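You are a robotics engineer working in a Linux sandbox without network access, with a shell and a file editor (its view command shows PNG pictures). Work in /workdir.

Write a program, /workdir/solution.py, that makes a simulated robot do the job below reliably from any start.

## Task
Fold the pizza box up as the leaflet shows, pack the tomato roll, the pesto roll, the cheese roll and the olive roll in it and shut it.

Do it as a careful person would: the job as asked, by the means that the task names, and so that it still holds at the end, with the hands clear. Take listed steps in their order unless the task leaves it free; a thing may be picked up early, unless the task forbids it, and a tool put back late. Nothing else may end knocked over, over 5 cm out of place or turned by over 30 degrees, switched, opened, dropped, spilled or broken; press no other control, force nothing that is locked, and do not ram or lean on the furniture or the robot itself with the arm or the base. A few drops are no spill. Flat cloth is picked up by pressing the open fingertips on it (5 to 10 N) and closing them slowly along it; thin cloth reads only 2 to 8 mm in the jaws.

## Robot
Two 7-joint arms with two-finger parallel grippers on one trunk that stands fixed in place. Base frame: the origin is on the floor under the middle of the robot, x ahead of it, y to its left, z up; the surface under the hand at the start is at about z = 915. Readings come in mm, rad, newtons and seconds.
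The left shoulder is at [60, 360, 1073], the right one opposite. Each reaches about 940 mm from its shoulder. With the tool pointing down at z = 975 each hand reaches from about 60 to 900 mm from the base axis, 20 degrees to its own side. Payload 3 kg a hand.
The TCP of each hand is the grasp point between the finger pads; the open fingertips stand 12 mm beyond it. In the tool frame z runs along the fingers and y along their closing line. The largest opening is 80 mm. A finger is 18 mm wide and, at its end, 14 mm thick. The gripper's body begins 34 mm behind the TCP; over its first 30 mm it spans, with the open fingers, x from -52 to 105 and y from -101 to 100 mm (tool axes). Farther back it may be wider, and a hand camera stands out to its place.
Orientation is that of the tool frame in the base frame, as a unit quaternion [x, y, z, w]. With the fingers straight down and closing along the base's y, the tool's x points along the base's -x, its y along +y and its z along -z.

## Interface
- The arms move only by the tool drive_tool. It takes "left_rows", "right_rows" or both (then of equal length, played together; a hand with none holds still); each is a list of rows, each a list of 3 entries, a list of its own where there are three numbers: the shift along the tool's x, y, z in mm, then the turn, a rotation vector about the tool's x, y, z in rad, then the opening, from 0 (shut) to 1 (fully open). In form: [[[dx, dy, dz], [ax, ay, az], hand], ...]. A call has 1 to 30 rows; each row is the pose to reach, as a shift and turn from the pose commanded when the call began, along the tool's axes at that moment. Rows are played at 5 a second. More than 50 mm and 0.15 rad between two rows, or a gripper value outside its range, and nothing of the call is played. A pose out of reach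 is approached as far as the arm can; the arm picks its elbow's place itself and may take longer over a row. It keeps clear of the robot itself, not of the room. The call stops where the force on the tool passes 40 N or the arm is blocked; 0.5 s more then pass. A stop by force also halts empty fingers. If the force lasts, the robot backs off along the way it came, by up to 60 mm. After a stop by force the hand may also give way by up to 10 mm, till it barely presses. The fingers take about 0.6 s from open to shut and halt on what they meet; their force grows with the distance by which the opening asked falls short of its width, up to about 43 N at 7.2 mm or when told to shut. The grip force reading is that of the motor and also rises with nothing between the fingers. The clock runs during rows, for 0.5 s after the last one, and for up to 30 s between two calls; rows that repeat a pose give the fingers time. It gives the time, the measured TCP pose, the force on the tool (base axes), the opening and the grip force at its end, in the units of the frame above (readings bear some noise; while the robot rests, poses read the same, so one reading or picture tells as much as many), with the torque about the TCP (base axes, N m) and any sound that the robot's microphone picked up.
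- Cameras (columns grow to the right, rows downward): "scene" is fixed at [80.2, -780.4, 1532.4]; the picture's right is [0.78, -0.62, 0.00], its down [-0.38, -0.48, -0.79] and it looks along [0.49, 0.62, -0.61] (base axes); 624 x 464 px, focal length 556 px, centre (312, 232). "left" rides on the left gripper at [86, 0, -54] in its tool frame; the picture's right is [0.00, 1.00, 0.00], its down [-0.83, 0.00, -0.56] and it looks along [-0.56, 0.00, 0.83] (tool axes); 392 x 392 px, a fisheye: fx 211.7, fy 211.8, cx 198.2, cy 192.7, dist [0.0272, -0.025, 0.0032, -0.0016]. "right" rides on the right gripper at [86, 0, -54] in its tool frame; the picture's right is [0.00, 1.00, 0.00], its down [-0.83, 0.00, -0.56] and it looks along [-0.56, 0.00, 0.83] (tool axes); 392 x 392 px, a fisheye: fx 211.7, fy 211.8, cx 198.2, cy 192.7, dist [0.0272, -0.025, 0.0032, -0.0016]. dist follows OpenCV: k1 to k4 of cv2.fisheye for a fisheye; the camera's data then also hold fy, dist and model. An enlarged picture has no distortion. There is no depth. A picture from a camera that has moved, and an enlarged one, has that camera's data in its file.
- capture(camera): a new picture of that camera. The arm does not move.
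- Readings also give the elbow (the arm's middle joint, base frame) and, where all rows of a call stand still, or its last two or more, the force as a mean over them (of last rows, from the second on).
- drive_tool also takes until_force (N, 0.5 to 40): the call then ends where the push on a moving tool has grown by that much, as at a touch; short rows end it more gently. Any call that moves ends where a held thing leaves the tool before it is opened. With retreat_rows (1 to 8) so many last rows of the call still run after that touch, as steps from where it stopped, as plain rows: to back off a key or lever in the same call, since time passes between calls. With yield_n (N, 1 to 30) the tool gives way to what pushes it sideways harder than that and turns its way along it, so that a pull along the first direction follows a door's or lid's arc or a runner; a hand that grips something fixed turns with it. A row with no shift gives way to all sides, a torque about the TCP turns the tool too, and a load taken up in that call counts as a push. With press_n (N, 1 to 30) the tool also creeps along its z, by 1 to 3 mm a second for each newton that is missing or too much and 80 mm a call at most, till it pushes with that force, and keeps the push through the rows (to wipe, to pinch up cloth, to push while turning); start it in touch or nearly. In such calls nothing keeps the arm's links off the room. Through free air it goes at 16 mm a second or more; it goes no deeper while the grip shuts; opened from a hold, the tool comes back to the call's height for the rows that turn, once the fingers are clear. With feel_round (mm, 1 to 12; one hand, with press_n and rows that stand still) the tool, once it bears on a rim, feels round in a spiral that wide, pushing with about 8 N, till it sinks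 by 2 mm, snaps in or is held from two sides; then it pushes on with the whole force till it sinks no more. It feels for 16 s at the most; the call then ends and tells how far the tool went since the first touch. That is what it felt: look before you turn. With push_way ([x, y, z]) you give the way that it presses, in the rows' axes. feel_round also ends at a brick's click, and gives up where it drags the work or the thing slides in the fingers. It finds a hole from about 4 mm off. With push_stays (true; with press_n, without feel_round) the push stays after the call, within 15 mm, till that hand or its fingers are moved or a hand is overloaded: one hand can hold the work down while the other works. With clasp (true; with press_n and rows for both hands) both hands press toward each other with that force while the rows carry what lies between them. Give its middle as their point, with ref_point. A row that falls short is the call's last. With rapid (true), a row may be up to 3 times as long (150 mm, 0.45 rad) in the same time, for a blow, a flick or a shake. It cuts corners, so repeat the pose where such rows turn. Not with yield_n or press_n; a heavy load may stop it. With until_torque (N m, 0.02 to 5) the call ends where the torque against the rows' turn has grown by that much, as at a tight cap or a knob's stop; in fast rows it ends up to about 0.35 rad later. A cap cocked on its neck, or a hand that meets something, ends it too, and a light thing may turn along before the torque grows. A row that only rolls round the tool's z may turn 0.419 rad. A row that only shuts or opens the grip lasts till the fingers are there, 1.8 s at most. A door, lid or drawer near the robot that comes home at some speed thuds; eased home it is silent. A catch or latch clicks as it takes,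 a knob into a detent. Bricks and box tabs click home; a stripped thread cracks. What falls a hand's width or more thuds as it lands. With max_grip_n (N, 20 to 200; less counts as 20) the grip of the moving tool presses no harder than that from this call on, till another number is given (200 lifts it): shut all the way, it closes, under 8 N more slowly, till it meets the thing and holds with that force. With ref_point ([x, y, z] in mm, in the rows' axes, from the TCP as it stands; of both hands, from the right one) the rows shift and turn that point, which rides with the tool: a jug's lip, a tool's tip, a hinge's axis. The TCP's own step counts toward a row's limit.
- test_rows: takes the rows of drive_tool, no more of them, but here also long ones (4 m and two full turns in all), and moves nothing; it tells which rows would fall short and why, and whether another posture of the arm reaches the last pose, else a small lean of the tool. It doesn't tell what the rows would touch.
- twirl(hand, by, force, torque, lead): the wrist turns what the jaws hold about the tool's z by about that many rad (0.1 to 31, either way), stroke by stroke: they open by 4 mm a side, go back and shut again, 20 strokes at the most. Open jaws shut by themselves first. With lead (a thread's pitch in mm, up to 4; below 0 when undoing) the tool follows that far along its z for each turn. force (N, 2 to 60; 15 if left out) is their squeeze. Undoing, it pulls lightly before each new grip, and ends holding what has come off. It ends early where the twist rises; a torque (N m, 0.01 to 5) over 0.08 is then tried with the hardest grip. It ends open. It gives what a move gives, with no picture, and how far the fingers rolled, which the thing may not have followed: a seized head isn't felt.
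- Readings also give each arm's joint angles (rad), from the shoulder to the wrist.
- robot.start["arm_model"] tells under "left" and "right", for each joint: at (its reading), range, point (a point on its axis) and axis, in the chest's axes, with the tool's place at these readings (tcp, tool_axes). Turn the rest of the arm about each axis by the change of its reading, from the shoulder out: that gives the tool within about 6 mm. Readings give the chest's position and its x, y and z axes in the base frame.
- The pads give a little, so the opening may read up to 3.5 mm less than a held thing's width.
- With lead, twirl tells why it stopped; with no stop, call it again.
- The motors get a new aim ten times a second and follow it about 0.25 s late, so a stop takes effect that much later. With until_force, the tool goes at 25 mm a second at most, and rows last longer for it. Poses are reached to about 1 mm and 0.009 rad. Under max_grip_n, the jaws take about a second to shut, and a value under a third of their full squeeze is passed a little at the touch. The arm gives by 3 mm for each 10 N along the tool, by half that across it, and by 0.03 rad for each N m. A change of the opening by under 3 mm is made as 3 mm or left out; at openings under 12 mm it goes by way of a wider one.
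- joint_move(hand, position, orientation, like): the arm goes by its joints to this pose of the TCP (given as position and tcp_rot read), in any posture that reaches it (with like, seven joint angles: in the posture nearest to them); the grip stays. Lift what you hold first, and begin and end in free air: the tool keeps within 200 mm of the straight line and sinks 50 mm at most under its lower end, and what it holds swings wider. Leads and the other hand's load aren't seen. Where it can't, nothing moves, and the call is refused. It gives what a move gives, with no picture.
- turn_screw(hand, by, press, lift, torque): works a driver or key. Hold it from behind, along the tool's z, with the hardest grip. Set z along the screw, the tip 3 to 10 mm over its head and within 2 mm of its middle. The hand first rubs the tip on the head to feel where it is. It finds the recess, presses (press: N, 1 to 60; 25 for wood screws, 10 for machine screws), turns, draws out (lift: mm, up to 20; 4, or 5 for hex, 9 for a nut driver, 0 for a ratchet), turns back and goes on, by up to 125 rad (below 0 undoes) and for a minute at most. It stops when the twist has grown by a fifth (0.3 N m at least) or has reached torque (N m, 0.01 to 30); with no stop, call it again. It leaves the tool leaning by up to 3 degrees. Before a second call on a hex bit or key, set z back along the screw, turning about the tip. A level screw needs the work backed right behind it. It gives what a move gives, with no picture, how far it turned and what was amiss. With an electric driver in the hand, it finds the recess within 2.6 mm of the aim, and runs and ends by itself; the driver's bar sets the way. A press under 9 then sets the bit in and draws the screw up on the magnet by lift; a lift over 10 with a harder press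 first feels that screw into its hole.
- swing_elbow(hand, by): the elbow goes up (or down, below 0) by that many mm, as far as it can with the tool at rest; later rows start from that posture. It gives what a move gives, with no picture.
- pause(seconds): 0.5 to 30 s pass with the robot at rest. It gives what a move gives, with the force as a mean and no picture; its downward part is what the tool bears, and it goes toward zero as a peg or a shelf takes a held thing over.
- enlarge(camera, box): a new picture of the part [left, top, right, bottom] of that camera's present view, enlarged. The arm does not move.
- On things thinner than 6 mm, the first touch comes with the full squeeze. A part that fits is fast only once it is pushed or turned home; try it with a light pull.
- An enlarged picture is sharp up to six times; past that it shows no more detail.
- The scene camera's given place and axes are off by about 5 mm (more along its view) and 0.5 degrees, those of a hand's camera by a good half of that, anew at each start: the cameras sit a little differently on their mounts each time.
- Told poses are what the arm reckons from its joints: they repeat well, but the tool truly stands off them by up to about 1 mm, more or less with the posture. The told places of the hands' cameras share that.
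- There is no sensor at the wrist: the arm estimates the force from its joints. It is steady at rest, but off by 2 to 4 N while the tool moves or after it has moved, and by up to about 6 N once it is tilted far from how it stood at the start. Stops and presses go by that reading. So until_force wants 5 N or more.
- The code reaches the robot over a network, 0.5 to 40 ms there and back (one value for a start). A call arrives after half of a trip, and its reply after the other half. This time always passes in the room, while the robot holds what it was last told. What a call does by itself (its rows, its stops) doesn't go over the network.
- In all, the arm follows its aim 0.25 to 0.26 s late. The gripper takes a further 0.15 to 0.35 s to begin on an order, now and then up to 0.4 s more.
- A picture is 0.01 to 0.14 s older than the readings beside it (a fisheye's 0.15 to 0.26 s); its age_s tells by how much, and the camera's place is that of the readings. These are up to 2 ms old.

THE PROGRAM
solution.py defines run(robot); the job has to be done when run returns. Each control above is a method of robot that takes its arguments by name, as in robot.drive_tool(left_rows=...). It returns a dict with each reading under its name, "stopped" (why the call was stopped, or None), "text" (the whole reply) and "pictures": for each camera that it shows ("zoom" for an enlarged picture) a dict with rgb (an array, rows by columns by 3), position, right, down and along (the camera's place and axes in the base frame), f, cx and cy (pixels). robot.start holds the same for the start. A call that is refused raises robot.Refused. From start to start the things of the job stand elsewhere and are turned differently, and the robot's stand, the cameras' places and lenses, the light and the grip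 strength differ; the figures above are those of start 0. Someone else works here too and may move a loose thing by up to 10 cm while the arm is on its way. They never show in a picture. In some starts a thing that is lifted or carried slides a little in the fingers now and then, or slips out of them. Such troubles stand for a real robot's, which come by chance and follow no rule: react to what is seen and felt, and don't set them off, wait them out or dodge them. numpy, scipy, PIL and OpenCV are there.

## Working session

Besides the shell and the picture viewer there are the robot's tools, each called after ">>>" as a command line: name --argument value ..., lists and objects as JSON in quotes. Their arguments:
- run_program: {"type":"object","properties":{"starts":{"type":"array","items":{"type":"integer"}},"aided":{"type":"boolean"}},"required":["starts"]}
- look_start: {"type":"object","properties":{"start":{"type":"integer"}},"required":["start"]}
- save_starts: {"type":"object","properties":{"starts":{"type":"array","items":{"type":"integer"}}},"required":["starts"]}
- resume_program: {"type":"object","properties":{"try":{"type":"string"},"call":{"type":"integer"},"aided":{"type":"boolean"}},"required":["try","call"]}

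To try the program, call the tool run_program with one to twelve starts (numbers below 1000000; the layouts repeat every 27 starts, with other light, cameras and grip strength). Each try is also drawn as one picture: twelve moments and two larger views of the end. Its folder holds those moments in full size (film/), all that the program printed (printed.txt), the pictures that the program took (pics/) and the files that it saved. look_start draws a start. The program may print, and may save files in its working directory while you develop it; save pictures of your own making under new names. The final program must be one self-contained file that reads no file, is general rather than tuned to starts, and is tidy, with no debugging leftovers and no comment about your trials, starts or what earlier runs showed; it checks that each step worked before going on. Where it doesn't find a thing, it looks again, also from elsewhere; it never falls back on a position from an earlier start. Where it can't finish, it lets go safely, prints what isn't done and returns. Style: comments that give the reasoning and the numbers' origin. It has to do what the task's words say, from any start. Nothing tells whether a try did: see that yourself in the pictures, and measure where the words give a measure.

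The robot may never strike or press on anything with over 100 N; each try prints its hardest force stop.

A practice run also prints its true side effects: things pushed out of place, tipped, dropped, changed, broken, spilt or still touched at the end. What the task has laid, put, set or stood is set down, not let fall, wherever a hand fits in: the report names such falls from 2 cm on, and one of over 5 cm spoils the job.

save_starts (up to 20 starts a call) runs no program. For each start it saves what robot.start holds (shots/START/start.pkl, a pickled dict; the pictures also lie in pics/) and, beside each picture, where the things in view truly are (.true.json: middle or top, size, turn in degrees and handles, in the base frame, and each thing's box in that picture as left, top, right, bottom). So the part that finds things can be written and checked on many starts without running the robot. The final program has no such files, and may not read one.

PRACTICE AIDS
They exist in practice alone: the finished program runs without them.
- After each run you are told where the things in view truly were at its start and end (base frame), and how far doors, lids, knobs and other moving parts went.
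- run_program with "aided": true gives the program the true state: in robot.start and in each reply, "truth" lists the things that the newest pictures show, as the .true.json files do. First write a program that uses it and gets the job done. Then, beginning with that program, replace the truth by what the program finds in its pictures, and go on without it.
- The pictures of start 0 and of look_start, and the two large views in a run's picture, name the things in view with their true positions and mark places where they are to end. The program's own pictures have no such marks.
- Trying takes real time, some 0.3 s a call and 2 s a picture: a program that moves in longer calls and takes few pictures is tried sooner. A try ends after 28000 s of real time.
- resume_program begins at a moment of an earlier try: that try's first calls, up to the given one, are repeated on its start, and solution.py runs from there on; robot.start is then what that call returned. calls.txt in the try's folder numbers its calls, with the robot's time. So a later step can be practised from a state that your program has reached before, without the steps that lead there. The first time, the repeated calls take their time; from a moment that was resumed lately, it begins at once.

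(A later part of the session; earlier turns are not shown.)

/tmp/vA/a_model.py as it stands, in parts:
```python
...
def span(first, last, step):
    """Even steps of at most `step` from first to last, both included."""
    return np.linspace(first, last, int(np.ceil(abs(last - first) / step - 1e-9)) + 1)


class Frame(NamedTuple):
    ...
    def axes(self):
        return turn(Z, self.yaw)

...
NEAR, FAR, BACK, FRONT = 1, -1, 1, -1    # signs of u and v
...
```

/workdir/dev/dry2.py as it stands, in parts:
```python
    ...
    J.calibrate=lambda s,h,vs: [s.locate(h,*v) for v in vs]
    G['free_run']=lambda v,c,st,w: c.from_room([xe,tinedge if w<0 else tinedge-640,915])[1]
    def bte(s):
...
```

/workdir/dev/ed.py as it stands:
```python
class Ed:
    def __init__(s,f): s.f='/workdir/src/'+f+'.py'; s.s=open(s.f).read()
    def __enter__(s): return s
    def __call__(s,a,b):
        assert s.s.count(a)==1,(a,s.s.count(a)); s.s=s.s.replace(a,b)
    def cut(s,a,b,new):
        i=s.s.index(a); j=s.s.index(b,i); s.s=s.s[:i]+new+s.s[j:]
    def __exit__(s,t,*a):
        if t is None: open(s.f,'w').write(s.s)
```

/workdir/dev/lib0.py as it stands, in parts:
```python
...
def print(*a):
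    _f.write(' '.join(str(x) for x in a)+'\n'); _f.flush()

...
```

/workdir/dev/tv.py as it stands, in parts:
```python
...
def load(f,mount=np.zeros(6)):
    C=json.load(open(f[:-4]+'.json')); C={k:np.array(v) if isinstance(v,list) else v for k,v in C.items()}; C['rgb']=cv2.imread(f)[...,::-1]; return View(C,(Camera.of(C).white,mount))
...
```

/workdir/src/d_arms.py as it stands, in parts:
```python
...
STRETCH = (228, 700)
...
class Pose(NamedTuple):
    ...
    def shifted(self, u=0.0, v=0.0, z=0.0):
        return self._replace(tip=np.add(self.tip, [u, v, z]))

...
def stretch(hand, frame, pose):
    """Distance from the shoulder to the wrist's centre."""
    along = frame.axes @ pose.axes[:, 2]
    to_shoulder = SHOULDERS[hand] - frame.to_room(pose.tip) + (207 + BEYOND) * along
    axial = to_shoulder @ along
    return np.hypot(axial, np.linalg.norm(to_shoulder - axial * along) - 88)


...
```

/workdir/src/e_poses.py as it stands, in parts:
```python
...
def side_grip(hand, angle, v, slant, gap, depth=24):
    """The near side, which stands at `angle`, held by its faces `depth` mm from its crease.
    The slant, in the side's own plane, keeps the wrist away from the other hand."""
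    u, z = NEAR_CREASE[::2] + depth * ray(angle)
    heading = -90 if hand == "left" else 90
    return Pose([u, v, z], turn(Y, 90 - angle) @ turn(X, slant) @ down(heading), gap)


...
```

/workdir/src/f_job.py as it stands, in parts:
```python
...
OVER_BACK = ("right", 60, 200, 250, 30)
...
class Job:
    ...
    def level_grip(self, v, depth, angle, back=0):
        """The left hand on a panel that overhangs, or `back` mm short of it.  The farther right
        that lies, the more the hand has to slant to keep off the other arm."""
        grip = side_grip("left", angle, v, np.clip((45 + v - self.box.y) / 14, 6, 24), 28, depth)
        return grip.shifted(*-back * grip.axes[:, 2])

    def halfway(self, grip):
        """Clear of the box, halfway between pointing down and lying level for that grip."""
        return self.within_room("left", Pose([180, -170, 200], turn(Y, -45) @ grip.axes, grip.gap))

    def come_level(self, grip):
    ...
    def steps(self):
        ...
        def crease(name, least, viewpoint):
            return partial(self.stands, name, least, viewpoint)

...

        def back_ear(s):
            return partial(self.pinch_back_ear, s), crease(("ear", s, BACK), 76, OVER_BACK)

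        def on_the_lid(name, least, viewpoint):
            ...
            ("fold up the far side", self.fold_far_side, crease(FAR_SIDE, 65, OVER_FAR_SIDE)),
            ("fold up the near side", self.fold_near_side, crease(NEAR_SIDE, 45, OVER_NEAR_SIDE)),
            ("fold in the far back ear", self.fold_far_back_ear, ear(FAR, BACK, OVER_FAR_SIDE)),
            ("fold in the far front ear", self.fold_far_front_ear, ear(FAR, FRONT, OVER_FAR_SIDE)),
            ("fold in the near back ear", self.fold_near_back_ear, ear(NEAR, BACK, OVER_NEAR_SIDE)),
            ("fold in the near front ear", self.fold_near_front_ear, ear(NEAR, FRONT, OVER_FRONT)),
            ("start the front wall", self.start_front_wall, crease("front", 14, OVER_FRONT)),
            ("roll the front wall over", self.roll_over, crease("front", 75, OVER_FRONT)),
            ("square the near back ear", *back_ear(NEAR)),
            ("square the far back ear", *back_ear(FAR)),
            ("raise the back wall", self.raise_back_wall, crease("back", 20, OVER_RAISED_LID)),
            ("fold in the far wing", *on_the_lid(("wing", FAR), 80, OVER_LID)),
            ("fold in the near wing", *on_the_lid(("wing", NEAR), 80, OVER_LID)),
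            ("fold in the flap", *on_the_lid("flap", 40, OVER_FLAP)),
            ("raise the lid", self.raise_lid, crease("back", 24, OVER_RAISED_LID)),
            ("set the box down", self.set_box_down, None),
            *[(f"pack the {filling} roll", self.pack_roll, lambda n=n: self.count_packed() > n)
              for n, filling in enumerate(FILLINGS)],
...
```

```bash
cd /workdir && G=20 python3 dev/dry2.py 6 6,150 11 11,150 15,0,-150 2>&1 | cut -c1-220
```

```text
start 6 (534.0, -223.0, 176.0) 285
   t 608 farside:76,-205 fronear:50,-205 backear:240,-205 wallover:210,-205 backear:150,-90 backwall:110,-90 nearwing:250,-90 theflap:90,-90
start 6,150 (534.0, -73.0, 176.0) 285
   fold in the far front  come_level gap 200 L8R5 l: ERR 45 lim 0.00 j4 low 113  
   fold in the far front  fold_far_front_ear gap 270 L5R2 r: lim 0.60 j4 low 204 stretch 182 
   fold in the far front  fold_far_front_ear gap 240 L8R8 l: lim 0.03 j4 low 57 stretch 182 
   fold in the far front  grasp gap 240 L8R8 l: lim 0.03 j4 low 57 stretch 179 
   fold in the far front  push_ear gap 93 L8R8 r: lim 0.63 j4 low 46 stretch 179 
   fold in the far front  push_ear gap 82 L8R8 r: lim 0.57 j4 low 46 stretch 179 
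   fold in the far front  push_ear gap 131 L8R8 r: lim 0.57 j4 low 60 stretch 179 
   fold in the far front  push_ear gap 123 L8R8 r: lim 0.58 j4 low 56 stretch 179 
   fold in the far front  let_go gap 140 L5R5 l: lim 0.03 j4 low 57 stretch 179 
   fold in the far front  let_go gap 166 L5R5 l: lim 0.03 j4 low 87 stretch 179 
   fold in the far front  fold_far_front_ear gap 118 L8R5 l: ERR 42 lim 0.00 j4 low 132 r: lim 0.60 j4 low 140 stretch 183 
   fold in the near front hold_near_side gap 136 L8R7 r: lim 0.04 j4 low 54 stretch 219 
   fold in the near front push_ear gap 79 L8R8 l: lim 0.04 j4 low 56 stretch 220 
   start the front wall hold_near_side gap 169 L1R8 r: lim 0.15 j4 low 119 stretch 220 
   start the front wall start_front_wall gap 4 L1R5 r: lim 0.65 j4 low 52  
   start the front wall start_front_wall gap 4 L1R5 r: lim 0.65 j4 low 52  
   start the front wall hold_near_side gap 283 L1R5 r: lim 0.03 j4 low 54 stretch 219 
   t 603 farside:76,-55 fronear:50,-55 backear:120,6 wallover:90,31 backear:90,60 nearwing:160,95 theflap:90,95 boxdown:100,75
start 11 (604.0, -180.0, -166.0) 385
   t 605 farside:76,-136 fronear:50,-136 backear:120,-136 wallover:100,-128 backear:90,-21 nearwing:130,-21 theflap:90,-21
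start 11,150 (604.0, -30.0, -166.0) 385
   fold up the far side slide gap 199 L8R8 r: lim 1.02 j4 low 204 stretch 214 
   fold up the far side fold_far_side gap 181 L8R8 r: lim 1.03 j4 low 128 stretch 214 
   fold up the far side fold_far_side gap 160 L8R5 r: lim 1.12 j7 low 48 stretch 214 
   fold up the far side fold_far_side gap 113 L8R5 r: lim 1.07 j4 low 48 stretch 214 
   fold up the far side fold_far_side gap 113 L8R5 r: lim 1.07 j4 low 68 stretch 214 
   fold up the far side fold_far_side gap 128 L8R5 r: lim 1.03 j4 low 78 stretch 214 
   fold up the far side <module> gap 181 L8R8 r: lim 1.04 j4 low 204 stretch 214 
   fold up the near side fold_near_side gap 214 L8R8 r: lim 0.75 j4 low 205 stretch 214 
   fold up the near side set_near_side gap 181 L7R8 l: lim 0.14 j4 low 52 stretch 214 
   fold in the far front  come_level gap 130 L8R5 l: ERR 95 lim 0.00 j4 low 117  
   fold in the far front  fold_far_front_ear gap 244 L8R8 r: lim 0.98 j4 low 204 stretch 131 
   fold in the far front  fold_far_front_ear gap 240 L8R8 l: ERR 56 lim 0.00 j4 low 57 stretch 131 
   fold in the far front  grasp gap 240 L8R8 l: lim 0.01 j4 low 57 stretch 162 
   fold in the far front  push_ear gap 93 L8R8 r: lim 1.02 j4 low 46 stretch 162 
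   fold in the far front  push_ear gap 82 L8R8 r: lim 1.00 j4 low 46 stretch 162 
   fold in the far front  push_ear gap 131 L8R8 r: lim 1.00 j4 low 60 stretch 162 
   fold in the far front  push_ear gap 123 L8R8 r: lim 1.01 j4 low 56 stretch 162 
   fold in the far front  let_go gap 156 L8R8 l: lim 0.01 j4 low 57 stretch 162 
   fold in the far front  let_go gap 177 L8R8 l: ERR 63 lim 0.00 j4 low 87 stretch 162 
   fold in the far front  fold_far_front_ear gap 21 L8R5 l: ERR 27 lim 0.00 j4 low 87 r: lim 0.98 j4 low 140 stretch 129 
   fold in the near back  hold_near_side gap 73 L5R5 l: ERR 33 lim 0.00 j5 low 196  
   fold in the near back  hold_near_side gap 66 L5R8 l: ERR 12 lim 0.00 j5 low 70  
   fold in the near front let_go gap 79 L5R5 l: ERR 47 lim 0.00 j5 low 98  
   fold in the near front hold_near_side gap 79 L5R5 l: ERR 258 lim 0.00 j5 low 98  
   fold in the near front fold_near_front_ear gap 75 L5R5 l: ERR 258 lim 0.00 j5 low 98  
   fold in the near front push_ear gap 75 L5R5 l: ERR 248 lim 0.00 j5 low 98  
   fold in the near front push_ear gap 75 L5R5 l: ERR 152 lim 0.00 j5 low 98  
   fold in the near front push_ear gap 75 L5R5 l: ERR 110 lim 0.00 j5 low 98  
   fold in the near front push_ear gap 75 L5R5 l: ERR 145 lim 0.00 j5 low 98  
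   fold in the near front <module> gap 75 L5R5 l: ERR 258 lim 0.00 j5 low 98  
   start the front wall start_front_wall gap 75 L5R5 l: ERR 287 lim 0.00 j5 low 98  
   start the front wall hold_near_side gap -60 L5R6 r: lim 0.31 j4 low 125  
   start the front wall hold_near_side gap -58 L7R7 r: lim 0.80 j4 low 65  
   start the front wall hold_near_side gap -55 L7R6 r: lim 0.80 j4 low 65  
   start the front wall hold_near_side gap -63 L7R6 r: lim 0.79 j4 low 53  
   start the front wall grasp gap -63 L7R6 r: lim 0.79 j4 low 53  
   start the front wall hold_near_side gap -57 L7R6 r: lim 0.79 j4 low 61  
   start the front wall start_front_wall gap -81 L6R6 r: lim 0.79 j4 low 55  
   start the front wall start_front_wall gap -81 L6R6 r: lim 0.79 j4 low 55  
   start the front wall let_go gap -57 L7R6 r: lim 0.79 j4 low 61  
   start the front wall let_go gap -60 L5R6 r: lim 0.82 j4 low 90  
   start the front wall hold_near_side gap -49 L5R6 r: lim 0.20 j4 low 118  
   start the front wall <module> gap 75 L5R5 l: ERR 274 lim 0.00 j5 low 98  
   roll the front wall ov raise_front_wall gap 75 L5R5 l: ERR 254 lim 0.00 j5 low 98  
   roll the front wall ov raise_front_wall gap 75 L5R5 l: ERR 237 lim 0.00 j5 low 98  
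   roll the front wall ov raise_front_wall gap 48 L5R5 l: ERR 245 lim 0.00 j5 low 98  
   roll the front wall ov raise_front_wall gap 48 L5R5 l: ERR 246 lim 0.00 j5 low 98  
   roll the front wall ov roll_over gap 48 L5R5 l: ERR 230 lim 0.00 j5 low 98  
   roll the front wall ov roll_over gap 48 L5R5 l: ERR 227 lim 0.00 j5 low 98  
   roll the front wall ov roll_over gap 48 L5R5 l: ERR 224 lim 0.00 j5 low 98  
   roll the front wall ov roll_over gap 48 L5R5 l: ERR 221 lim 0.00 j5 low 98  
   roll the front wall ov roll_over gap 48 L5R5 l: ERR 218 lim 0.00 j5 low 98  
   roll the front wall ov roll_over gap 48 L5R5 l: ERR 215 lim 0.00 j5 low 98  
   roll the front wall ov roll_over gap 48 L5R5 l: ERR 211 lim 0.00 j5 low 98  
   roll the front wall ov roll_over gap 48 L5R5 l: ERR 207 lim 0.00 j5 low 98  
   roll the front wall ov roll_over gap 48 L5R5 l: ERR 203 lim 0.00 j5 low 98  
   roll the front wall ov roll_over gap 48 L5R5 l: ERR 202 lim 0.00 j5 low 98  
   roll the front wall ov roll_over gap 48 L5R5 l: ERR 202 lim 0.00 j5 low 98  
   roll the front wall ov <lambda> gap 48 L5R5 l: ERR 245 lim 0.00 j5 low 98  
   roll the front wall ov <module> gap 48 L5R5 l: ERR 258 lim 0.00 j5 low 98  
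   square the near back e hold_front_wall gap 75 L5R5 l: ERR 255 lim 0.00 j5 low 98  
   square the near back e hold_front_wall gap 75 L5R5 l: ERR 230 lim 0.00 j5 low 98  
   square the near back e grasp gap 75 L5R5 l: ERR 207 lim 0.00 j5 low 98  
   square the near back e slide gap 75 L5R5 l: ERR 203 lim 0.00 j5 low 98  
   square the near back e slide gap -21 L5R8 r: lim 0.40 j4 low 132  
   square the near back e pinch_back_ear gap -31 L5R6 r: lim 0.54 j4 low 56  
   square the near back e pinch_back_ear gap -55 L5R6 r: lim 0.56 j4 low 56  
   square the near back e pinch_back_ear gap -56 L5R6 r: lim 0.69 j4 low 56  
   square the near back e pinch_back_ear gap -55 L5R6 r: lim 0.68 j4 low 56  
   square the near back e pinch_back_ear gap -46 L5R6 r: lim 0.56 j4 low 56  
   square the near back e <module> gap -37 L5R6 r: lim 0.66 j4 low 141  
   square the far back ea pinch_back_ear gap -40 L5R5 r: lim 1.00 j4 low 56  
   square the far back ea pinch_back_ear gap -46 L5R5 r: lim 1.04 j4 low 56  
   square the far back ea pinch_back_ear gap -46 L5R5 r: lim 1.17 j4 low 56  
   square the far back ea pinch_back_ear gap -46 L5R5 r: lim 1.16 j4 low 56  
   square the far back ea pinch_back_ear gap -37 L5R5 r: lim 1.04 j4 low 56  
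   square the far back ea <module> gap -44 L5R5 r: lim 1.01 j4 low 133  
   raise the back wall raise_back_wall gap 1 L5R8 l: ERR 177 lim 0.00 j5 low 98 r: lim 0.55 j4 low 157  
   raise the back wall raise_back_wall gap 62 L5R5 l: ERR 185 lim 0.00 j5 low 98 r: lim 0.48 j4 low 58  
   raise the back wall raise_back_wall gap -50 L5R8 r: lim 0.62 j4 low 136  
   raise the back wall raise_back_wall gap -45 L5R8 r: lim 0.80 j4 low 203  
   raise the back wall <module> gap -8 L5R8 r: lim 0.99 j4 low 296  
   fold in the far wing fold_on_lid gap -23 L5R8 l: ERR 175 lim 0.00 j5 low 98 r: lim 0.05 j7 low 125  
   fold in the far wing fold_on_lid gap 18 L5R5 r: lim 0.07 j7 low 35  
   fold in the far wing fold_on_lid gap 67 L5R5 l: ERR 185 lim 0.00 j5 low 98  
   fold in the far wing fold_on_lid gap -9 L5R5 r: lim 0.06 j7 low 55  
   fold in the far wing <module> gap -14 L5R5 r: lim 0.15 j7 low 112  
   fold in the near wing fold_on_lid gap 9 L5R8 l: ERR 175 lim 0.00 j5 low 98 r: lim 0.04 j1 low 121  
   fold in the near wing fold_on_lid gap 75 L5R6 l: ERR 185 lim 0.00 j5 low 98  
   fold in the near wing fold_on_lid gap 10 L5R5 r: lim 0.08 j7 low 30  
   fold in the near wing fold_on_lid gap 18 L5R5 r: lim 0.07 j7 low 38  
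   fold in the near wing fold_on_lid gap 14 L5R5 r: lim 0.08 j7 low 44  
   fold in the near wing fold_on_lid gap -48 L5R5 r: ERR 2 lim 0.00 j7 low 55  
   fold in the near wing <module> gap -39 L5R5 r: lim 0.13 j7 low 110  
   fold in the flap fold_on_lid gap 30 L5R8 l: ERR 175 lim 0.00 j5 low 98 r: lim 0.61 j4 low 158  
   fold in the flap fold_on_lid gap 105 L5R5 l: ERR 185 lim 0.00 j5 low 98  
   raise the lid raise_lid gap 50 L5R8 l: ERR 175 lim 0.00 j5 low 98 r: lim 0.44 j4 low 90  
   raise the lid raise_lid gap 129 L5R5 l: ERR 185 lim 0.00 j5 low 98  
   raise the lid raise_lid gap -39 L5R8 r: lim 0.48 j4 low 116  
   raise the lid raise_lid gap -18 L5R8 r: lim 0.54 j4 low 172  
   raise the lid <module> gap -10 L5R8 r: lim 0.68 j4 low 274  
   set the box down let_go gap -8 L5R8 l: ERR 185 lim 0.00 j5 low 98  
   set the box down let_go gap -8 L5R8 l: ERR 223 lim 0.00 j5 low 98  
   set the box down count_packed gap -8 L5R8 l: ERR 312 lim 0.00 j5 low 98  
Traceback (most recent call last):
  File "/workdir/dev/dry2.py", line 44, in <module>
    act(); job.level=None
    ~~~^^
  File "<string>", line 1452, in set_box_down
  File "<string>", line 1457, in count_packed
  File "<string>", line 932, in rest
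  File "<string>", line 593, in unwind
AttributeError: 'Fake' object has no attribute 'joint_move'
```

```bash
cd /workdir && cat src/b_vision.py; cat dev/mk.py
```

```text
# -------------------------------------------------------------------------------- vision
# Hue is (log G/R, log B/G), counted from that of the gripper's white body, which is in every
# hand picture.  It hardly changes with the light: card reads (-0.3, -0.52) and the wooden counter
# (-0.5, -1.05).  Only in deep shade, where card is lit by other card, its hue is deeper.

CARD_HUE, SHADE_HUE, HUE_SPREAD = (-0.30, -0.52), (-0.10, -0.18), (0.14, 0.16)
MOUNT_ERROR = np.array([3, 3, 5, 0.3, 0.3, 0.3])    # mm and degrees, from the task


class Camera(NamedTuple):
    white: np.ndarray    # the colour that it gives the gripper's body in the start's free light
    mount: np.ndarray    # shift and turn by which it sits off its told place, in its own axes

    @classmethod
    def of(cls, picture):
        return cls(np.median(picture["rgb"][365:385, 170:230].reshape(-1, 3), axis=0), np.zeros(6))


class View:
    """A picture of a hand camera."""

    def __init__(self, picture, camera):
        self.lens, (self.white, self.mount) = picture, camera
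        self.rgb = picture["rgb"].astype(np.float32)
        self.told_axes = np.column_stack([picture[k] for k in ("right", "down", "along")])

    def place(self, mount=None):
        mount = self.mount if mount is None else mount
        return (self.lens["position"] + self.told_axes @ mount[:3],
                self.told_axes @ turn(mount[3:], 1))

    def project(self, points, mount=None):
        position, axes = self.place(mount)
        seen = (points - position) @ axes
        off_axis = np.minimum(np.arctan2(np.hypot(seen[..., 0], seen[..., 1]), seen[..., 2]), 1.6)
        radius = off_axis * np.polyval([*self.lens["dist"][::-1], 1], off_axis ** 2)
        return (unit(seen[..., :2]) * radius[..., None] * [self.lens["f"], self.lens["fy"]]
                + [self.lens["cx"], self.lens["cy"]])

    def shows(self, pixels):
        """Whether pixels are inside the lens's circle, and above or between the open fingers."""
        x, y = pixels[..., 0], pixels[..., 1]
        inside = np.hypot(x - self.lens["cx"], y - self.lens["cy"]) < 212
        lowest = np.where(np.abs(x - self.lens["cx"]) < 48, 280, 243)
        return inside & (x > 6) & (x < 385) & (y > 6) & (y < lowest)

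    def colour(self, pixels):
        grid = pixels.reshape(len(pixels), -1, 2).astype(np.float32)
        return cv2.remap(self.rgb, grid, None, cv2.INTER_LINEAR).reshape(*pixels.shape[:-1], 3)

    def hue(self, rgb):
        return np.diff(np.log(rgb + 2) - np.log(self.white + 2), axis=-1)

    def cardness(self, rgb):
        shade = np.interp(rgb[..., :1] / self.white[0], [0.2, 0.35], [1, 0])
        off = (self.hue(rgb) - CARD_HUE - shade * SHADE_HUE) / HUE_SPREAD
        return np.exp(-0.5 * (off ** 2).sum(-1))

    @cached_property
    def evidence(self):
        """For each pixel, 1 for card, -1 for anything else and 0 where it is hidden."""
        pixels = np.stack(np.meshgrid(*map(np.arange, self.rgb.shape[1::-1])), -1)
        card = self.cardness(cv2.blur(self.rgb, (3, 3)))
        return np.minimum(card / 0.35 - 1, 1) * self.shows(pixels)

    def cover(self, frame, angles):
        """How many more pixels of card than of anything else the box would cover."""
        shape = self.project(frame.to_room(rim_points(angles)[0]))
        return (self.evidence * shadow_of(shape, self.evidence.shape)).sum()

    def from_above(self, frame, us, vs, z):
        """The level plane at height z, resampled on a grid: colours, and where it is seen."""
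        grid = np.stack([*np.meshgrid(us, vs, indexing="ij"), np.full((len(us), len(vs)), z)], -1)
        pixels = self.project(frame.to_room(grid))
        return self.colour(pixels), self.shows(pixels)


def shadow_of(pixels, shape):
    """Mask of what the box covers, from its rim points' pixels."""
    mask = np.zeros(shape, np.uint8)
    ends = np.cumsum([len(rim[0]) for rim in RIMS.values()])[:-1]
    for outline in np.split(np.round(pixels * 8).astype(np.int32), ends):
        cv2.fillPoly(mask, [outline], 1, shift=3)
    return mask


class Contour:
    """The box's outer contour as a view should show it, matched to the edges it does show."""

    def __init__(self, view, frame, angles, search):
        points, along, normal = rim_points(angles)
        pixels = view.project(frame.to_room(points))
        tangent = unit(view.project(frame.to_room(points + along)) - pixels)
        out = tangent[:, ::-1] * [1, -1]
        mask = shadow_of(pixels, view.rgb.shape[:2])

        def covered(where):
            x, y = np.clip(np.round(where).astype(int), 0, len(mask) - 1).T
            return mask[y, x].astype(int)

        outward = covered(pixels - 3 * out) - covered(pixels + 3 * out)
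        self.index = np.flatnonzero((outward != 0) & view.shows(pixels))
        self.view, self.out = view, (out * outward[:, None])[self.index]
        # Of the card's two faces, the one that stands farther out makes the contour.
        bulge = (view.project(frame.to_room(points + normal)) - pixels)[self.index]
        self.face = MID * np.sign((bulge * self.out).sum(1))[:, None]
        self.edge = self.pixels(frame, points, normal)
        self.clear = np.zeros(len(self.index), bool)
        if len(self.index):
            self.match(tangent[self.index], search)

    def pixels(self, frame, points, normal, mount=None):
        on_face = points[self.index] + self.face * normal[self.index]
        return self.view.project(frame.to_room(on_face), mount)

    def match(self, tangent, search):
        """Across the contour, take the steepest change that has card inside and none outside."""
        steps = np.arange(-search - 3, search + 3.1, 0.5)
        lines = self.edge[:, None] + steps[:, None] * self.out[:, None]
        rgb = np.mean([self.view.colour(lines + k * tangent[:, None]) for k in span(-2, 2, 1)], 0)
        card = self.view.cardness((rgb[:, :-2] + rgb[:, 1:-1] + rgb[:, 2:]) / 3)
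        contrast = np.clip(card[:, :-10] - card[:, 10:], 0, 1)
        slope = np.linalg.norm(np.sqrt(rgb[:, 7:-5]) - np.sqrt(rgb[:, 5:-7]), axis=-1)
        score = contrast * slope
        best = np.clip(score.argmax(1), 1, score.shape[1] - 2)
        rows = np.arange(len(best))[:, None]
        near = best[:, None] + [-1, 0, 1]
        weight = score[rows, near] ** 2 + 1e-9
        self.edge = self.edge + self.out * ((steps[6:-6][near] * weight).sum(1)
                                            / weight.sum(1))[:, None]
        self.clear = contrast[rows[:, 0], best] > 0.3

    def misses(self, frame, points, normal, mount=None):
        """Pixels by which the model stands off the clear edges."""
        off = self.pixels(frame, points, normal, mount) - self.edge
        return (off * self.out).sum(1)[self.clear]


class Fit(NamedTuple):
    frame: Frame
    angles: dict
    mount: np.ndarray
    share: float    # how much of the expected contour was found in its place
    doubt: float    # mm by which the base's corners might be off, for a pixel of noise


def fit_box(views, frame, angles, free=(), calibrate=False, searches=(12, 6, 3, 3)):
    """Fit the box's place to its contour in some views of one camera; with it the angles of
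    the `free` creases, and the camera's mount if the views allow to `calibrate`.  Edges are
    sought so many pixels either side of the contour, round by round."""
    def unpack(p):
        bent = {**angles, **dict(zip(free, p[3:]))}
        return Frame(*p[:3]), bent, p[-6:] if calibrate else views[0].mount

    def misses(p, contours):
        place, bent, mount = unpack(p)
        points, _, normal = rim_points(bent)
        return np.concatenate([c.misses(place, points, normal, mount) for c in contours])

    def cost(p, contours):
        return np.r_[misses(p, contours), (p - start) / leeway]

    # The leeway only keeps what the views don't show from drifting.
    start = np.r_[frame, [angles.get(name, 0) for name in free], np.zeros(6 * calibrate)]
    leeway = np.r_[20, 20, 10, np.full(len(free), 4), MOUNT_ERROR[:6 * calibrate]]
    p = start
    for search in searches:
        place, bent, mount = unpack(p)
        contours = [Contour(View(v.lens, (v.white, mount)), place, bent, search) for v in views]
        result = least_squares(cost, p, args=(contours,), loss="cauchy", f_scale=search / 4,
                               bounds=(start - 5 * leeway, start + 5 * leeway),
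                               x_scale=leeway, max_nfev=8)
        p = result.x
    found = np.sum(np.abs(misses(p, contours)) < 1.5)
    spread = np.diag(np.linalg.inv(result.jac.T @ result.jac + np.diag(leeway ** -2.0)))
    doubt = np.sqrt(spread[:3] @ [1, 1, np.radians(END) ** 2])
    return Fit(*unpack(p), found / max(1, sum(len(c.index) for c in contours)), doubt)


def match_box(view, frame, angles, unsure):
    """The best fit from a guess.  A wide search for edges makes up for a poor guess, but can be
    led off by shadows, so a narrow one is tried too.  The `unsure` creases are tried as expected,
    at the angles that `unsure` gives for a failed fold, and as gauged.  Till the camera is
    calibrated, its mount is fitted as well."""
    def fitted(frame, shape):
        return max((fit_box([view], frame, shape, unsure, not view.mount.any(), searches)
                    for searches in ((4, 3, 3), (12, 6, 3, 3))), key=lambda fit: fit.share)

    def merit(fit):    # two angles may put a panel's edge on one line; its ends then differ
        gain = view.cover(fit.frame, fit.angles) - view.cover(expected.frame, expected.angles)
        return fit.share + 0.1 * np.tanh(gain / 250)

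    expected = fitted(frame, angles)
    if not unsure:
        return expected
    fit = max(expected, fitted(frame, {**angles, **unsure}), key=merit)
    gauged = dict(fit.angles)
    for name in [*unsure] * min(2, len(unsure)):    # one panel may hide another
        gauged[name] = gauge_crease(view, fit.frame, gauged, name)
    return max(fit, fitted(fit.frame, gauged), key=merit)


def search_box(view, frame, angles, reach, yaws):
    """Coarse place of the box within `reach` of a guess: where its shape, laid on the counter
    as this view would see it, has card just inside its border and none just outside."""
    cell, half = 4.0, 400
    grid = np.arange(-half - reach, half + reach + 1, cell)
    rgb, seen = view.from_above(frame, grid, grid, 2 * MID)
    card = cv2.medianBlur(view.cardness(rgb).astype(np.float32), 3)
    evidence = ((card - 0.4) * seen).astype(np.float32)
    eye = frame.from_room(view.place()[0])
    best = (-np.inf, frame)
    for yaw in yaws:
        points = rim_points(angles)[0] @ turn(Z, yaw).T
        flat = eye + (points - eye) * ((eye[2] - 2 * MID) / np.maximum(eye[2] - points[:, 2:], 20))
        size = int(2 * half / cell) + 1
        mask = shadow_of((flat[:, 1::-1] + half) / cell, (size, size)).astype(np.float32)
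        score = cv2.matchTemplate(evidence, mask - cv2.blur(mask, (11, 11)), cv2.TM_CCORR)
        _, peak, _, (column, row) = cv2.minMaxLoc(score)
        if peak > best[0]:
            best = (peak, frame.moved(row * cell - reach, column * cell - reach, yaw))
    return best[1]


def gauge_crease(view, frame, angles, name):
    """The angle of one crease at which the box's shape covers the most card and the least else.
    Of angles that do about equally well, as when the panel stands in front of other card, it is
    the one nearest to that expected."""
    candidates = span(0, 117, 3)
    scores = np.array([view.cover(frame, {**angles, name: angle}) for angle in candidates])
    return min(candidates[scores > scores.max() - 40], key=lambda a: abs(a - angles[name]))


def gauge_flutes(view, frame, angles, name):
    """An ear or an upright wing is seen edge on.  What shows its angle is the line along which
    the flutes in its cut upper edge come and go, every 6 mm.  The roots keep a single step in
    brightness from counting much, and the offset does the same for the grain in deep shade."""
    u, vs = (132.5, name[2] * span(94, 121, 1)) if name[0] == "ear" else (120.5, span(195, 285, 1))
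    edge = np.array([[name[1] * u, v, MID] for v in vs])

    def ripple(angle):
        axes, shift = folded({**angles, name: angle})[name]
        rgb = view.colour(view.project(frame.to_room(edge @ axes.T + shift)))
        line = np.log(rgb.sum(1) + 100)
        swings = np.sqrt(np.abs(line[6:] + line[:-6] - 2 * line[3:-3]))
        return swings.mean() * view.cardness(rgb.mean(0)) ** 0.125

    return max(span(-8, 104, 2), key=ripple)
# mk.py [clean] [from=RUNDIR:step] [until=step] [trace=a,b] : build solution.py
import sys,ast
s=''.join(open(f'/workdir/src/{f}.py').read().rstrip('\n')+'\n\n\n' for f in('a_model','b_vision','c_things','d_arms','e_poses','f_job')).rstrip('\n')+'\n'
if 'clean' not in sys.argv:
    s+=open('/workdir/dev/dbg.py').read()
    for a in sys.argv[1:]:
        k,v=a.split('=')
        if k=='from':
            d,st=v.replace('+',' ').split(':'); r=[x for x in map(ast.literal_eval,open(f'/workdir/runs/{d}/states.txt')) if st in x[1]][0]; s+=f'RESUME={r!r}\n'; print('resume',d,'call',r[0])
        if k=='until': s+=f'UNTIL={v.replace(chr(43),chr(32))!r}\n'
        if k=='trace': s+=f'TRACE={tuple(v.split(","))!r}\n'
        if k=='extra': s+=open(f'/workdir/dev/{v}.py').read()
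        if k=='scene': s+=f'SCENE={v}\n'
open('/workdir/solution.py','w').write(s); compile(s,'solution.py','exec')
```

```bash
cd /workdir && ls shots | tr '\n' ' '; python3 - <<'E'
import json,glob,os
XE={0:435,1:585,2:585,3:385,4:435,5:535,6:285,7:535,8:585,9:535,10:485,11:385,12:535,13:585,14:535,15:535,16:535,17:485,18:485,19:485,20:585,21:535,22:535,23:485,24:585,25:485,26:585}
for n in range(27):
    T={}
    try:
        for c in('scene','left','right'):
            for t in json.load(open(f'shots/{n}/pics/000_{c}.true.json'))['things']: T[t['name']]=t
    except Exception as e: print(n,'none'); continue
    b=T['pizza box']; r=[T[k+' roll']['centre'][:2] for k in('tomato','pesto','cheese','olive') if k+' roll' in T]
    print(n,XE[n],[round(x) for x in b['centre'][:2]],round(b['yaw']),'depth',round(b['centre'][0]-XE[n]),'rolls y',min(round(p[1]) for p in r),max(round(p[1]) for p in r),'x',min(round(p[0]) for p in r),max(round(p[0]) for p in r))
E
```

```text
0 1 10 11 12 13 14 15 16 17 18 19 2 20 21 22 23 24 25 26 3 4 5 6 7 8 9 0 435 [628, -220] 174 depth 193 rolls y 64 151 x 550 637
1 585 [725, -241] -167 depth 140 rolls y 122 213 x 682 774
2 585 [720, -190] 178 depth 135 rolls y 127 213 x 683 769
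3 385 [621, -218] -170 depth 236 rolls y 81 189 x 455 563
4 435 [625, -111] -178 depth 190 rolls y 179 264 x 543 628
5 535 [701, -186] 176 depth 166 rolls y 146 230 x 639 724
6 285 [534, -223] 176 depth 249 rolls y 130 215 x 368 452
7 535 [715, -87] 150 depth 180 rolls y 179 267 x 666 754
8 585 [728, -338] -165 depth 143 rolls y -30 61 x 661 752
9 535 [701, -257] 153 depth 166 rolls y 17 117 x 618 718
10 485 [630, -208] 163 depth 145 rolls y 119 212 x 605 698
11 385 [604, -180] -166 depth 219 rolls y 199 306 x 506 613
12 535 [674, -289] 157 depth 139 rolls y 23 111 x 660 748
13 585 [720, -223] 165 depth 135 rolls y 108 196 x 662 749
14 535 [672, -149] 152 depth 137 rolls y 232 320 x 628 717
15 535 [666, -5] -174 depth 131 rolls y 292 380 x 635 723
16 535 [767, -223] 155 depth 232 rolls y 137 240 x 607 711
17 485 [723, -224] 175 depth 238 rolls y 175 267 x 557 649
18 485 [713, -111] -166 depth 228 rolls y 196 285 x 575 664
19 485 [682, -88] -178 depth 197 rolls y 225 311 x 587 673
20 585 [752, -278] 180 depth 167 rolls y 84 170 x 672 758
21 535 [703, -195] 174 depth 168 rolls y 83 172 x 615 704
22 535 [672, -189] -166 depth 137 rolls y 135 221 x 635 721
23 485 [648, -166] -170 depth 163 rolls y 117 216 x 591 690
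24 585 [708, -196] -175 depth 123 rolls y 125 220 x 711 806
25 485 [607, -256] -170 depth 122 rolls y 19 107 x 559 648
26 585 [722, -220] -160 depth 137 rolls y 69 175 x 661 767
```

```bash
cd /workdir && cat dev/fake.py; python3 - <<'E'
import json
for n in range(27):
    T={}
    for c in('scene','left','right'):
        for t in json.load(open(f'shots/{n}/pics/000_{c}.true.json'))['things']: T[t['name']]=t
    if n==0: print(list(T))
    r=[T[k+' roll']['centre'][1] for k in('tomato','pesto','cheese','olive')]
    print(n,round(min(r)-60),{k:[round(x) for x in v.get('centre',v.get('top'))[:2]] for k,v in T.items() if 'cracker' in k or 'toaster' in k})
E
```

```text
# kinematic stand-in for the robot: reach, joint limits and clearances, no physics
import numpy as np,pickle,sys
from scipy.spatial.transform import Rotation as Rot
DH=[(0,.333,0),(0,0,-90),(0,.316,90),(.0825,0,90),(-.0825,.384,-90),(0,0,90),(.088,0,90)]
LO=np.array([-2.862,-1.728,-2.862,-3.037,-2.862,.017,-2.862]); HI=np.array([2.862,1.728,2.862,-.105,2.862,3.717,2.862])
SP={1:[(0,-.08,0,.055),(0,-.03,0,.06),(0,0,-.12,.06),(0,0,-.17,.06),(0,0,-.25,.07)],2:[(0,0,.03,.055),(0,0,.08,.055),(0,-.12,0,.055),(0,-.17,0,.055)],
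3:[(0,0,-.06,.05),(0,0,-.1,.06),(.08,.06,0,.052),(.08,.02,0,.052)],4:[(0,0,.02,.052),(0,0,.06,.052),(-.08,.095,0,.055),(-.08,.06,0,.052)],
5:[(0,.03,0,.05),(0,.082,0,.05),(0,0,-.22,.055),(0,.03,-.17,.055),(0,.05,-.12,.048),(0,.06,-.06,.048)],
6:[(0,0,0,.05),(.04,.015,0,.05),(.085,.035,0,.05),(.085,-.02,0,.05)],7:[(0,0,.07,.046),(.02,.04,.08,.025),(.04,.02,.08,.025),(.04,.06,.085,.02),(.06,.04,.085,.02)]}
HS=[(0,y,z,r) for y in(-78,-45,-15,15,45,78) for z,r in((-57,24),(-80,26))]+[(86,0,-60,20),(60,0,-70,16),(0,0,0,14),(0,0,-20,20)]
def Tm(a,d,al,q):
    ca,sa=np.cos(np.radians(al)),np.sin(np.radians(al)); c,s=np.cos(q),np.sin(q)
    return np.array([[c,-s,0,a*1000],[s*ca,c*ca,-sa,-sa*d*1000],[s*sa,c*sa,ca,ca*d*1000],[0,0,0,1]])
class Arm:
    def __init__(s,h,j):
        s.h=h; s.g=1 if h=='right' else -1; s.B=np.eye(4); s.B[:3,3]=[60,-360*s.g,740]
        s.q=np.array([s.g*j[0],j[1],s.g*j[2],-j[3],s.g*j[4],np.pi-j[5],s.g*(j[6]+np.pi/4)])
        s.E=np.eye(4); s.E[2,3]=207; s.E[:3,:3]=Rot.from_rotvec([0,0,np.pi-s.g*np.pi/4]).as_matrix()
    def fk(s,q):
        T=s.B; L=[]
        for (a,d,al),x in zip(DH,q): T=T@Tm(a,d,al,x); L.append(T)
        return L,T@s.E
    def ik(s,p,R):
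        q=s.q.copy()
        for i in range(60):
            L,T=s.fk(q); e=np.r_[(p-T[:3,3])/300,Rot.from_matrix(R@T[:3,:3].T).as_rotvec()]
            if i>4 and np.linalg.norm(e)<3e-4: break
            O=np.array([l[:3,3] for l in L]); Z=np.array([l[:3,2] for l in L])
            J=np.r_[np.cross(Z,T[:3,3]-O).T/300,Z.T]
            x=(2*q-LO-HI)/(HI-LO)
            if q[3]>-.48 and (np.linalg.pinv(J)@e)[3]>0: J[:,3]=0
            W=np.diag(np.where(abs(x)>.985,.02,1)); Ji=W@J.T@np.linalg.inv(J@W@J.T+(2e-4+.05*(e@e)*(i>8))*np.eye(6))
            dq=Ji@e
            if i<5:
                y=np.cross([0,0,1.],O[4]-O[1]); y/=np.linalg.norm(y); g=np.r_[np.cross(Z[:3],O[3]-O[:3])@y/300,0,0,0,0]
                n=-.25*x**15-.6*g*((O[3]-O[1])@y/300); n[2]-=.1*q[2]
                dq=dq+(np.eye(7)-Ji@J)@n
            dq*=min(1,.2/max(1e-9,abs(dq).max())); q=np.clip(q+dq,LO,HI); q[3]=min(q[3],-.47)
        L,T=s.fk(q); e=np.linalg.norm(p-T[:3,3])+300*np.linalg.norm(Rot.from_matrix(R@T[:3,:3].T).as_rotvec())
        if e<25: s.q=q
        return e
    def spheres(s):
        L,T=s.fk(s.q); o=[]
        for k,v in SP.items():
            v=np.array(v)*1000; o.append(np.c_[v[:,:3]@L[k-1][:3,:3].T+L[k-1][:3,3],v[:,3],np.full(len(v),k)])
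        v=np.array(HS,float); o.append(np.c_[v[:,:3]@T[:3,:3].T+T[:3,3],v[:,3],np.full(len(v),8)])
        return np.vstack(o)
class Refused(Exception): pass
class Fake:
    fake=True; Refused=Refused
    def __init__(s,start=0,box=None,xe=435,say=True):
        st=pickle.load(open(f'/workdir/shots/{start}/start.pkl','rb')); s.A={h:Arm(h,st[h+'_joint angles']) for h in('left','right')}
        s.w={'left':80,'right':80}; s.t=0; s.box=box; s.xe=xe; s.cmd={h:a.fk(a.q)[1] for h,a in s.A.items()}; s.pics=st['pictures']; s.start=s.reply(); s.rep=''
    def reply(s):
        r={'stopped':None,'text':'','t':round(s.t,1),'pictures':s.pics,'truth':[{'name':'pizza box','centre':[s.box[0],s.box[1],916],'yaw':s.box[2],'tilt':0}]}
        for h,a in s.A.items():
            T=s.cmd[h]; r.update({h+'_position':T[:3,3].tolist(),h+'_tcp_rot':Rot.from_matrix(T[:3,:3]).as_quat().tolist(),h+'_ft_force':[0,0,0],h+'_torque':[0,0,0],h+'_gripper_width':s.w[h],h+'_grip_force':0,h+'_joint angles':a.q.tolist(),h+'_elbow':a.fk(a.q)[0][3][:3,3].tolist()})
        return r
    def capture(s,**k): return s.reply()
    enlarge=pause=swing_elbow=capture
    def gap(s):
        a,b=s.A['left'].spheres(),s.A['right'].spheres(); D=np.linalg.norm(a[:,None,:3]-b[None,:,:3],axis=2)-a[:,None,3]-b[None,:,3]
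        i,j=np.unravel_index(D.argmin(),D.shape); return D[i,j],int(a[i,4]),int(b[j,4])
    def drive_tool(s,left_rows=None,right_rows=None,**k):
        rows={h:r for h,r in(('left',left_rows),('right',right_rows)) if r}; c0=dict(s.cmd); g=(999,0,0); err={h:0 for h in rows}; lim={h:(9,0) for h in rows}; low={h:999 for h in rows}
        for i in range(len(next(iter(rows.values())))):
            for h,r in rows.items():
                D=np.eye(4); D[:3,3]=r[i][0]; D[:3,:3]=Rot.from_rotvec(r[i][1]).as_matrix(); T=c0[h]@D
                assert np.linalg.norm(T[:3,3]-s.cmd[h][:3,3])<50.01, 'row too long'
                s.cmd[h]=T; s.w[h]=max(2.6,80*r[i][2]); a=s.A[h]
                err[h]=max(err[h],a.ik(T[:3,3],T[:3,:3])); m=np.minimum(a.q-LO,HI-a.q); m[3]=min(m[3],-.47-a.q[3]); lim[h]=min(lim[h],(m.min(),m.argmin()+1))
                P=a.spheres(); P=P[(P[:,4]>2)&((P[:,4]<8)|(P[:,3]>20))]; dx=np.maximum(0,s.xe-P[:,0]); low[h]=min(low[h],(np.hypot(dx,np.maximum(0,P[:,2]-915))-P[:,3]).min())
            g=min(g,s.gap()); s.t+=.2
        s.t+=.5; s.res=(g,err,lim,low)
        s.rep=f'gap {g[0]:.0f} L{g[1]}R{g[2]} '+' '.join(f"{h[0]}: "+(f'ERR {err[h]:.0f} ' if err[h]>1 else '')+f'lim {lim[h][0]:.2f} j{lim[h][1]} low {low[h]:.0f}' for h in rows)
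        return s.reply()
def where(f,fr):
    a,b=f.A['left'].spheres(),f.A['right'].spheres(); D=np.linalg.norm(a[:,None,:3]-b[None,:,:3],axis=2)-a[:,None,3]-b[None,:,3]
    i,j=np.unravel_index(D.argmin(),D.shape); return f"L{fr.from_room(a[i,:3]).round()} R{fr.from_room(b[j,:3]).round()} qL {f.A['left'].q.round(1)} qR {f.A['right'].q.round(1)}"
['pizza box', 'tomato roll', 'pizza box inside', 'pesto roll', 'cheese roll', 'olive roll', 'pizza box right back ear', 'pizza box right side', 'pizza box back wall', 'pizza box right lid wing', 'pizza box lid', 'pizza box right front ear', 'pizza box left back ear', 'pizza box front wall', 'pizza box left side', 'kitchen scale tare button']
0 4 {}
1 62 {'toaster browning dial': [877, 110]}
2 67 {}
3 21 {'toaster browning dial': [677, 60], 'toaster lever': [786, 90]}
4 119 {'toaster lever': [836, 190], 'toaster browning dial': [727, 160], 'toaster': [867, 190]}
5 86 {}
6 70 {'toaster lever': [686, 90], 'toaster cancel button': [580, 120], 'toaster': [717, 90]}
7 119 {}
8 -90 {'toaster browning dial': [877, 10]}
9 -43 {'toaster browning dial': [827, 10]}
10 59 {}
11 139 {}
12 -37 {}
13 48 {}
14 172 {}
15 232 {}
16 77 {}
17 115 {}
18 136 {'toaster browning dial': [777, 210], 'toaster lever': [886, 240], 'cracker box flap': [658, -560]}
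19 165 {}
20 24 {'toaster browning dial': [877, 60], 'toaster lever': [986, 90], 'toaster': [1017, 90]}
21 23 {'toaster browning dial': [827, 110]}
22 75 {'toaster browning dial': [827, 160]}
23 57 {'toaster browning dial': [777, 160]}
24 65 {'toaster browning dial': [877, 160]}
25 -41 {'toaster browning dial': [777, 60]}
26 9 {}
```

```bash
cd /workdir && sed -i "s/tinedge if w<0 else tinedge-640/tinedge if w<0 else B[1]-float(os.environ.get('RB',430))/" dev/dry2.py && sed -i 's/enlarge=pause=swing_elbow=capture/enlarge=pause=swing_elbow=joint_move=capture/' dev/fake.py && nproc && for a in 3,0,-100 3,60,-100 3,120,-100 3,180,-100 3,60,-50 3,120,-50 3,180,-50 3,60,0 3,120,0 3,180,0 3,120,50 3,180,50 3,220,50; do (G=10 python3 dev/dry2.py $a 2>&1 | cut -c1-150 > /tmp/dry_$a.txt) & done; wait; for a in 3,0,-100 3,60,-100 3,120,-100 3,180,-100 3,60,-50 3,120,-50 3,180,-50 3,60,0 3,120,0 3,180,0 3,120,50 3,180,50 3,220,50; do head -1 /tmp/dry_$a.txt; echo "  lines $(wc -l < /tmp/dry_$a.txt) ERR $(grep -c ERR /tmp/dry_$a.txt) minstretch $(grep -o 'stretch [0-9]*' /tmp/dry_$a.txt | sort -k2 -n | head -1)"; grep ERR /tmp/dry_$a.txt | head -2; done
```

```text
2
start 3,0,-100 (521.0, -218.0, -170.0) 285
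  lines 2 ERR 0 minstretch 
start 3,60,-100 (521.0, -158.0, -170.0) 285
  lines 2 ERR 0 minstretch 
start 3,120,-100 (521.0, -98.0, -170.0) 285
  lines 2 ERR 0 minstretch 
start 3,180,-100 (521.0, -38.0, -170.0) 285
  lines 13 ERR 1 minstretch stretch 219
   fold in the far wing fold_on_lid gap 138 L8R8 l: lim 0.17 j4 low 51 r: ERR 14 lim 0.00 j7 low 125  
start 3,60,-50 (571.0, -158.0, -170.0) 335
  lines 2 ERR 0 minstretch 
start 3,120,-50 (571.0, -98.0, -170.0) 335
  lines 2 ERR 0 minstretch 
start 3,180,-50 (571.0, -38.0, -170.0) 335
  lines 5 ERR 0 minstretch stretch 214
start 3,60,0 (621.0, -158.0, -170.0) 385
  lines 2 ERR 0 minstretch 
start 3,120,0 (621.0, -98.0, -170.0) 385
  lines 2 ERR 0 minstretch 
start 3,180,0 (621.0, -38.0, -170.0) 385
  lines 5 ERR 0 minstretch stretch 218
start 3,120,50 (671.0, -98.0, -170.0) 435
  lines 2 ERR 0 minstretch 
start 3,180,50 (671.0, -38.0, -170.0) 435
  lines 2 ERR 0 minstretch 
start 3,220,50 (671.0, 2.0, -170.0) 435
  lines 5 ERR 0 minstretch stretch 203
```

```bash
cd /workdir && L="3,120,-100 3,180,-100 3,120,-50 3,180,-50 3,120,0 3,180,0 3,180,50 3,220,50"; for a in $L; do (RB=390 G=10 python3 dev/dry2.py $a 2>&1 | cut -c1-150 > /tmp/dry_$a.txt) & done; wait; for a in $L; do head -1 /tmp/dry_$a.txt; echo "  lines $(wc -l < /tmp/dry_$a.txt) ERR $(grep -c ERR /tmp/dry_$a.txt) minstretch $(grep -o 'stretch [0-9]*' /tmp/dry_$a.txt | sort -k2 -n | head -1)"; grep ERR /tmp/dry_$a.txt | head -2; done
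```

```text
start 3,120,-100 (521.0, -98.0, -170.0) 285
  lines 2 ERR 0 minstretch 
start 3,180,-100 (521.0, -38.0, -170.0) 285
  lines 13 ERR 2 minstretch stretch 186
   fold in the far front  come_level gap 207 L8R5 l: ERR 34 lim 0.00 j4 low 113  
   fold in the far front  fold_far_front_ear gap 126 L8R5 l: ERR 32 lim 0.00 j4 low 130 r: lim 0.58 j4 low 140 stretch 189 
start 3,120,-50 (571.0, -98.0, -170.0) 335
  lines 2 ERR 0 minstretch 
start 3,180,-50 (571.0, -38.0, -170.0) 335
  lines 13 ERR 2 minstretch stretch 181
   fold in the far front  come_level gap 186 L8R5 l: ERR 67 lim 0.01 j4 low 113  
   fold in the far front  fold_far_front_ear gap 101 L8R5 l: ERR 67 lim 0.00 j4 low 117 r: lim 0.71 j4 low 140 stretch 181 
start 3,120,0 (621.0, -98.0, -170.0) 385
  lines 2 ERR 0 minstretch 
start 3,180,0 (621.0, -38.0, -170.0) 385
  lines 14 ERR 3 minstretch stretch 185
   fold in the far front  come_level gap 183 L8R5 l: ERR 53 lim 0.00 j4 low 113  
   fold in the far front  fold_far_front_ear gap 96 L8R5 l: ERR 57 lim 0.00 j4 low 126 r: lim 0.85 j4 low 140 stretch 185 
start 3,180,50 (671.0, -38.0, -170.0) 435
  lines 5 ERR 0 minstretch stretch 203
start 3,220,50 (671.0, 2.0, -170.0) 435
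  lines 12 ERR 0 minstretch stretch 175
```

```bash
cd /workdir && python3 - <<'E'
exec(open('/workdir/dev/ed.py').read())
with Ed('f_job') as e:
    e('''        """The left hand on a panel that overhangs, or `back` mm short of it.  The farther right
        that lies, the more the hand has to slant to keep off the other arm."""
        grip = side_grip("left", angle, v, np.clip((45 + v - self.box.y) / 14, 6, 24), 28, depth)
        return grip.shifted(*-back * grip.axes[:, 2])
''','''        """The left hand on a panel that overhangs, or `back` mm short of it.  The farther right
        that lies, the more the hand has to slant to keep off the other arm.  Close in front of
        its own shoulder, it slants the other way as far as the elbow needs."""
        for slant in span(np.clip((45 + v - self.box.y) / 14, 6, 24), -24, 3):
            grip = side_grip("left", angle, v, slant, 28, depth)
            if stretch("left", self.box, grip) > STRETCH[0]:
                break
        return grip.shifted(*-back * grip.axes[:, 2])
''')
    e('''        def back_ear(s):
            return partial(self.pinch_back_ear, s), crease(("ear", s, BACK), 76, OVER_BACK)
''','''        def back_ear(s, least):
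            return partial(self.pinch_back_ear, s), crease(("ear", s, BACK), least, OVER_BACK)
''')
    e('*back_ear(NEAR))','*back_ear(NEAR, 76))')
    e('*back_ear(FAR))','*back_ear(FAR, 72))')
E
L="3,120,-100 3,180,-100 3,120,-50 3,180,-50 3,120,0 3,180,0 3,180,50 3,220,50"; for a in $L; do (RB=390 G=10 python3 dev/dry2.py $a 2>&1 | cut -c1-150 > /tmp/dry_$a.txt) & done; wait; for a in $L; do cat /tmp/dry_$a.txt; done
```

```text
start 3,120,-100 (521.0, -98.0, -170.0) 285
   t 608 fronear:50,-94 backear:190,-73 wallover:140,-17 backear:100,-8 backwall:90,-0 nearwing:220,7 theflap:90,7 boxdown:90,-4
start 3,180,-100 (521.0, -38.0, -170.0) 285
   t 603 fronear:50,-34 backear:150,-20 wallover:90,36 backear:90,52 nearwing:190,60 theflap:90,60
start 3,120,-50 (571.0, -98.0, -170.0) 335
   t 603 fronear:50,-123 backear:160,-109 wallover:140,-100 backear:90,-8 nearwing:180,-8 theflap:90,-8
start 3,180,-50 (571.0, -38.0, -170.0) 335
   t 600 fronear:50,-42 backear:100,-20 wallover:90,-17 backear:90,52 nearwing:140,60 theflap:90,60
start 3,120,0 (621.0, -98.0, -170.0) 385
   t 601 fronear:50,-116 backear:110,-109 wallover:90,-100 backear:90,-8 nearwing:130,-8 theflap:90,-8
start 3,180,0 (621.0, -38.0, -170.0) 385
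   fold in the far front  fold_far_front_ear gap 227 L5R2 r: lim 0.85 j4 low 204 stretch 219 
   fold in the far front  fold_far_front_ear gap 227 L5R2 l: lim 0.15 j4 low 57 stretch 219 
   fold in the far front  fold_far_front_ear gap 107 L8R5 l: lim 0.02 j4 low 128 r: lim 0.85 j4 low 140 stretch 219 
   fold in the far wing fold_on_lid gap 128 L8R8 r: ERR 3 lim 0.00 j7 low 30  
   t 594 fronear:50,-63 backear:90,-63 backear:90,52
start 3,180,50 (671.0, -38.0, -170.0) 435
   fold in the far front  fold_far_front_ear gap 274 L5R2 r: lim 1.00 j4 low 204 stretch 205 
   fold in the far front  fold_far_front_ear gap 240 L8R8 l: lim 0.08 j4 low 57 stretch 205 
   fold in the far front  fold_far_front_ear gap 101 L8R5 l: lim 0.01 j4 low 127 r: lim 1.00 j4 low 140 stretch 203 
   t 594 fronear:50,-63 backear:90,-63 backear:90,52
start 3,220,50 (671.0, 2.0, -170.0) 435
   fold in the far front  come_level gap 183 L8R5 l: ERR 27 lim 0.00 j4 low 113  
   fold in the far front  fold_far_front_ear gap 264 L5R5 r: lim 1.07 j4 low 204 stretch 202 
   fold in the far front  fold_far_front_ear gap 234 L8R8 l: lim 0.08 j4 low 57 stretch 202 
   fold in the far front  fold_far_front_ear gap 98 L8R5 l: ERR 31 lim 0.00 j4 low 127 r: lim 1.07 j4 low 140 stretch 200 
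   t 594 fronear:50,-23 backear:90,-23 backear:90,92
```

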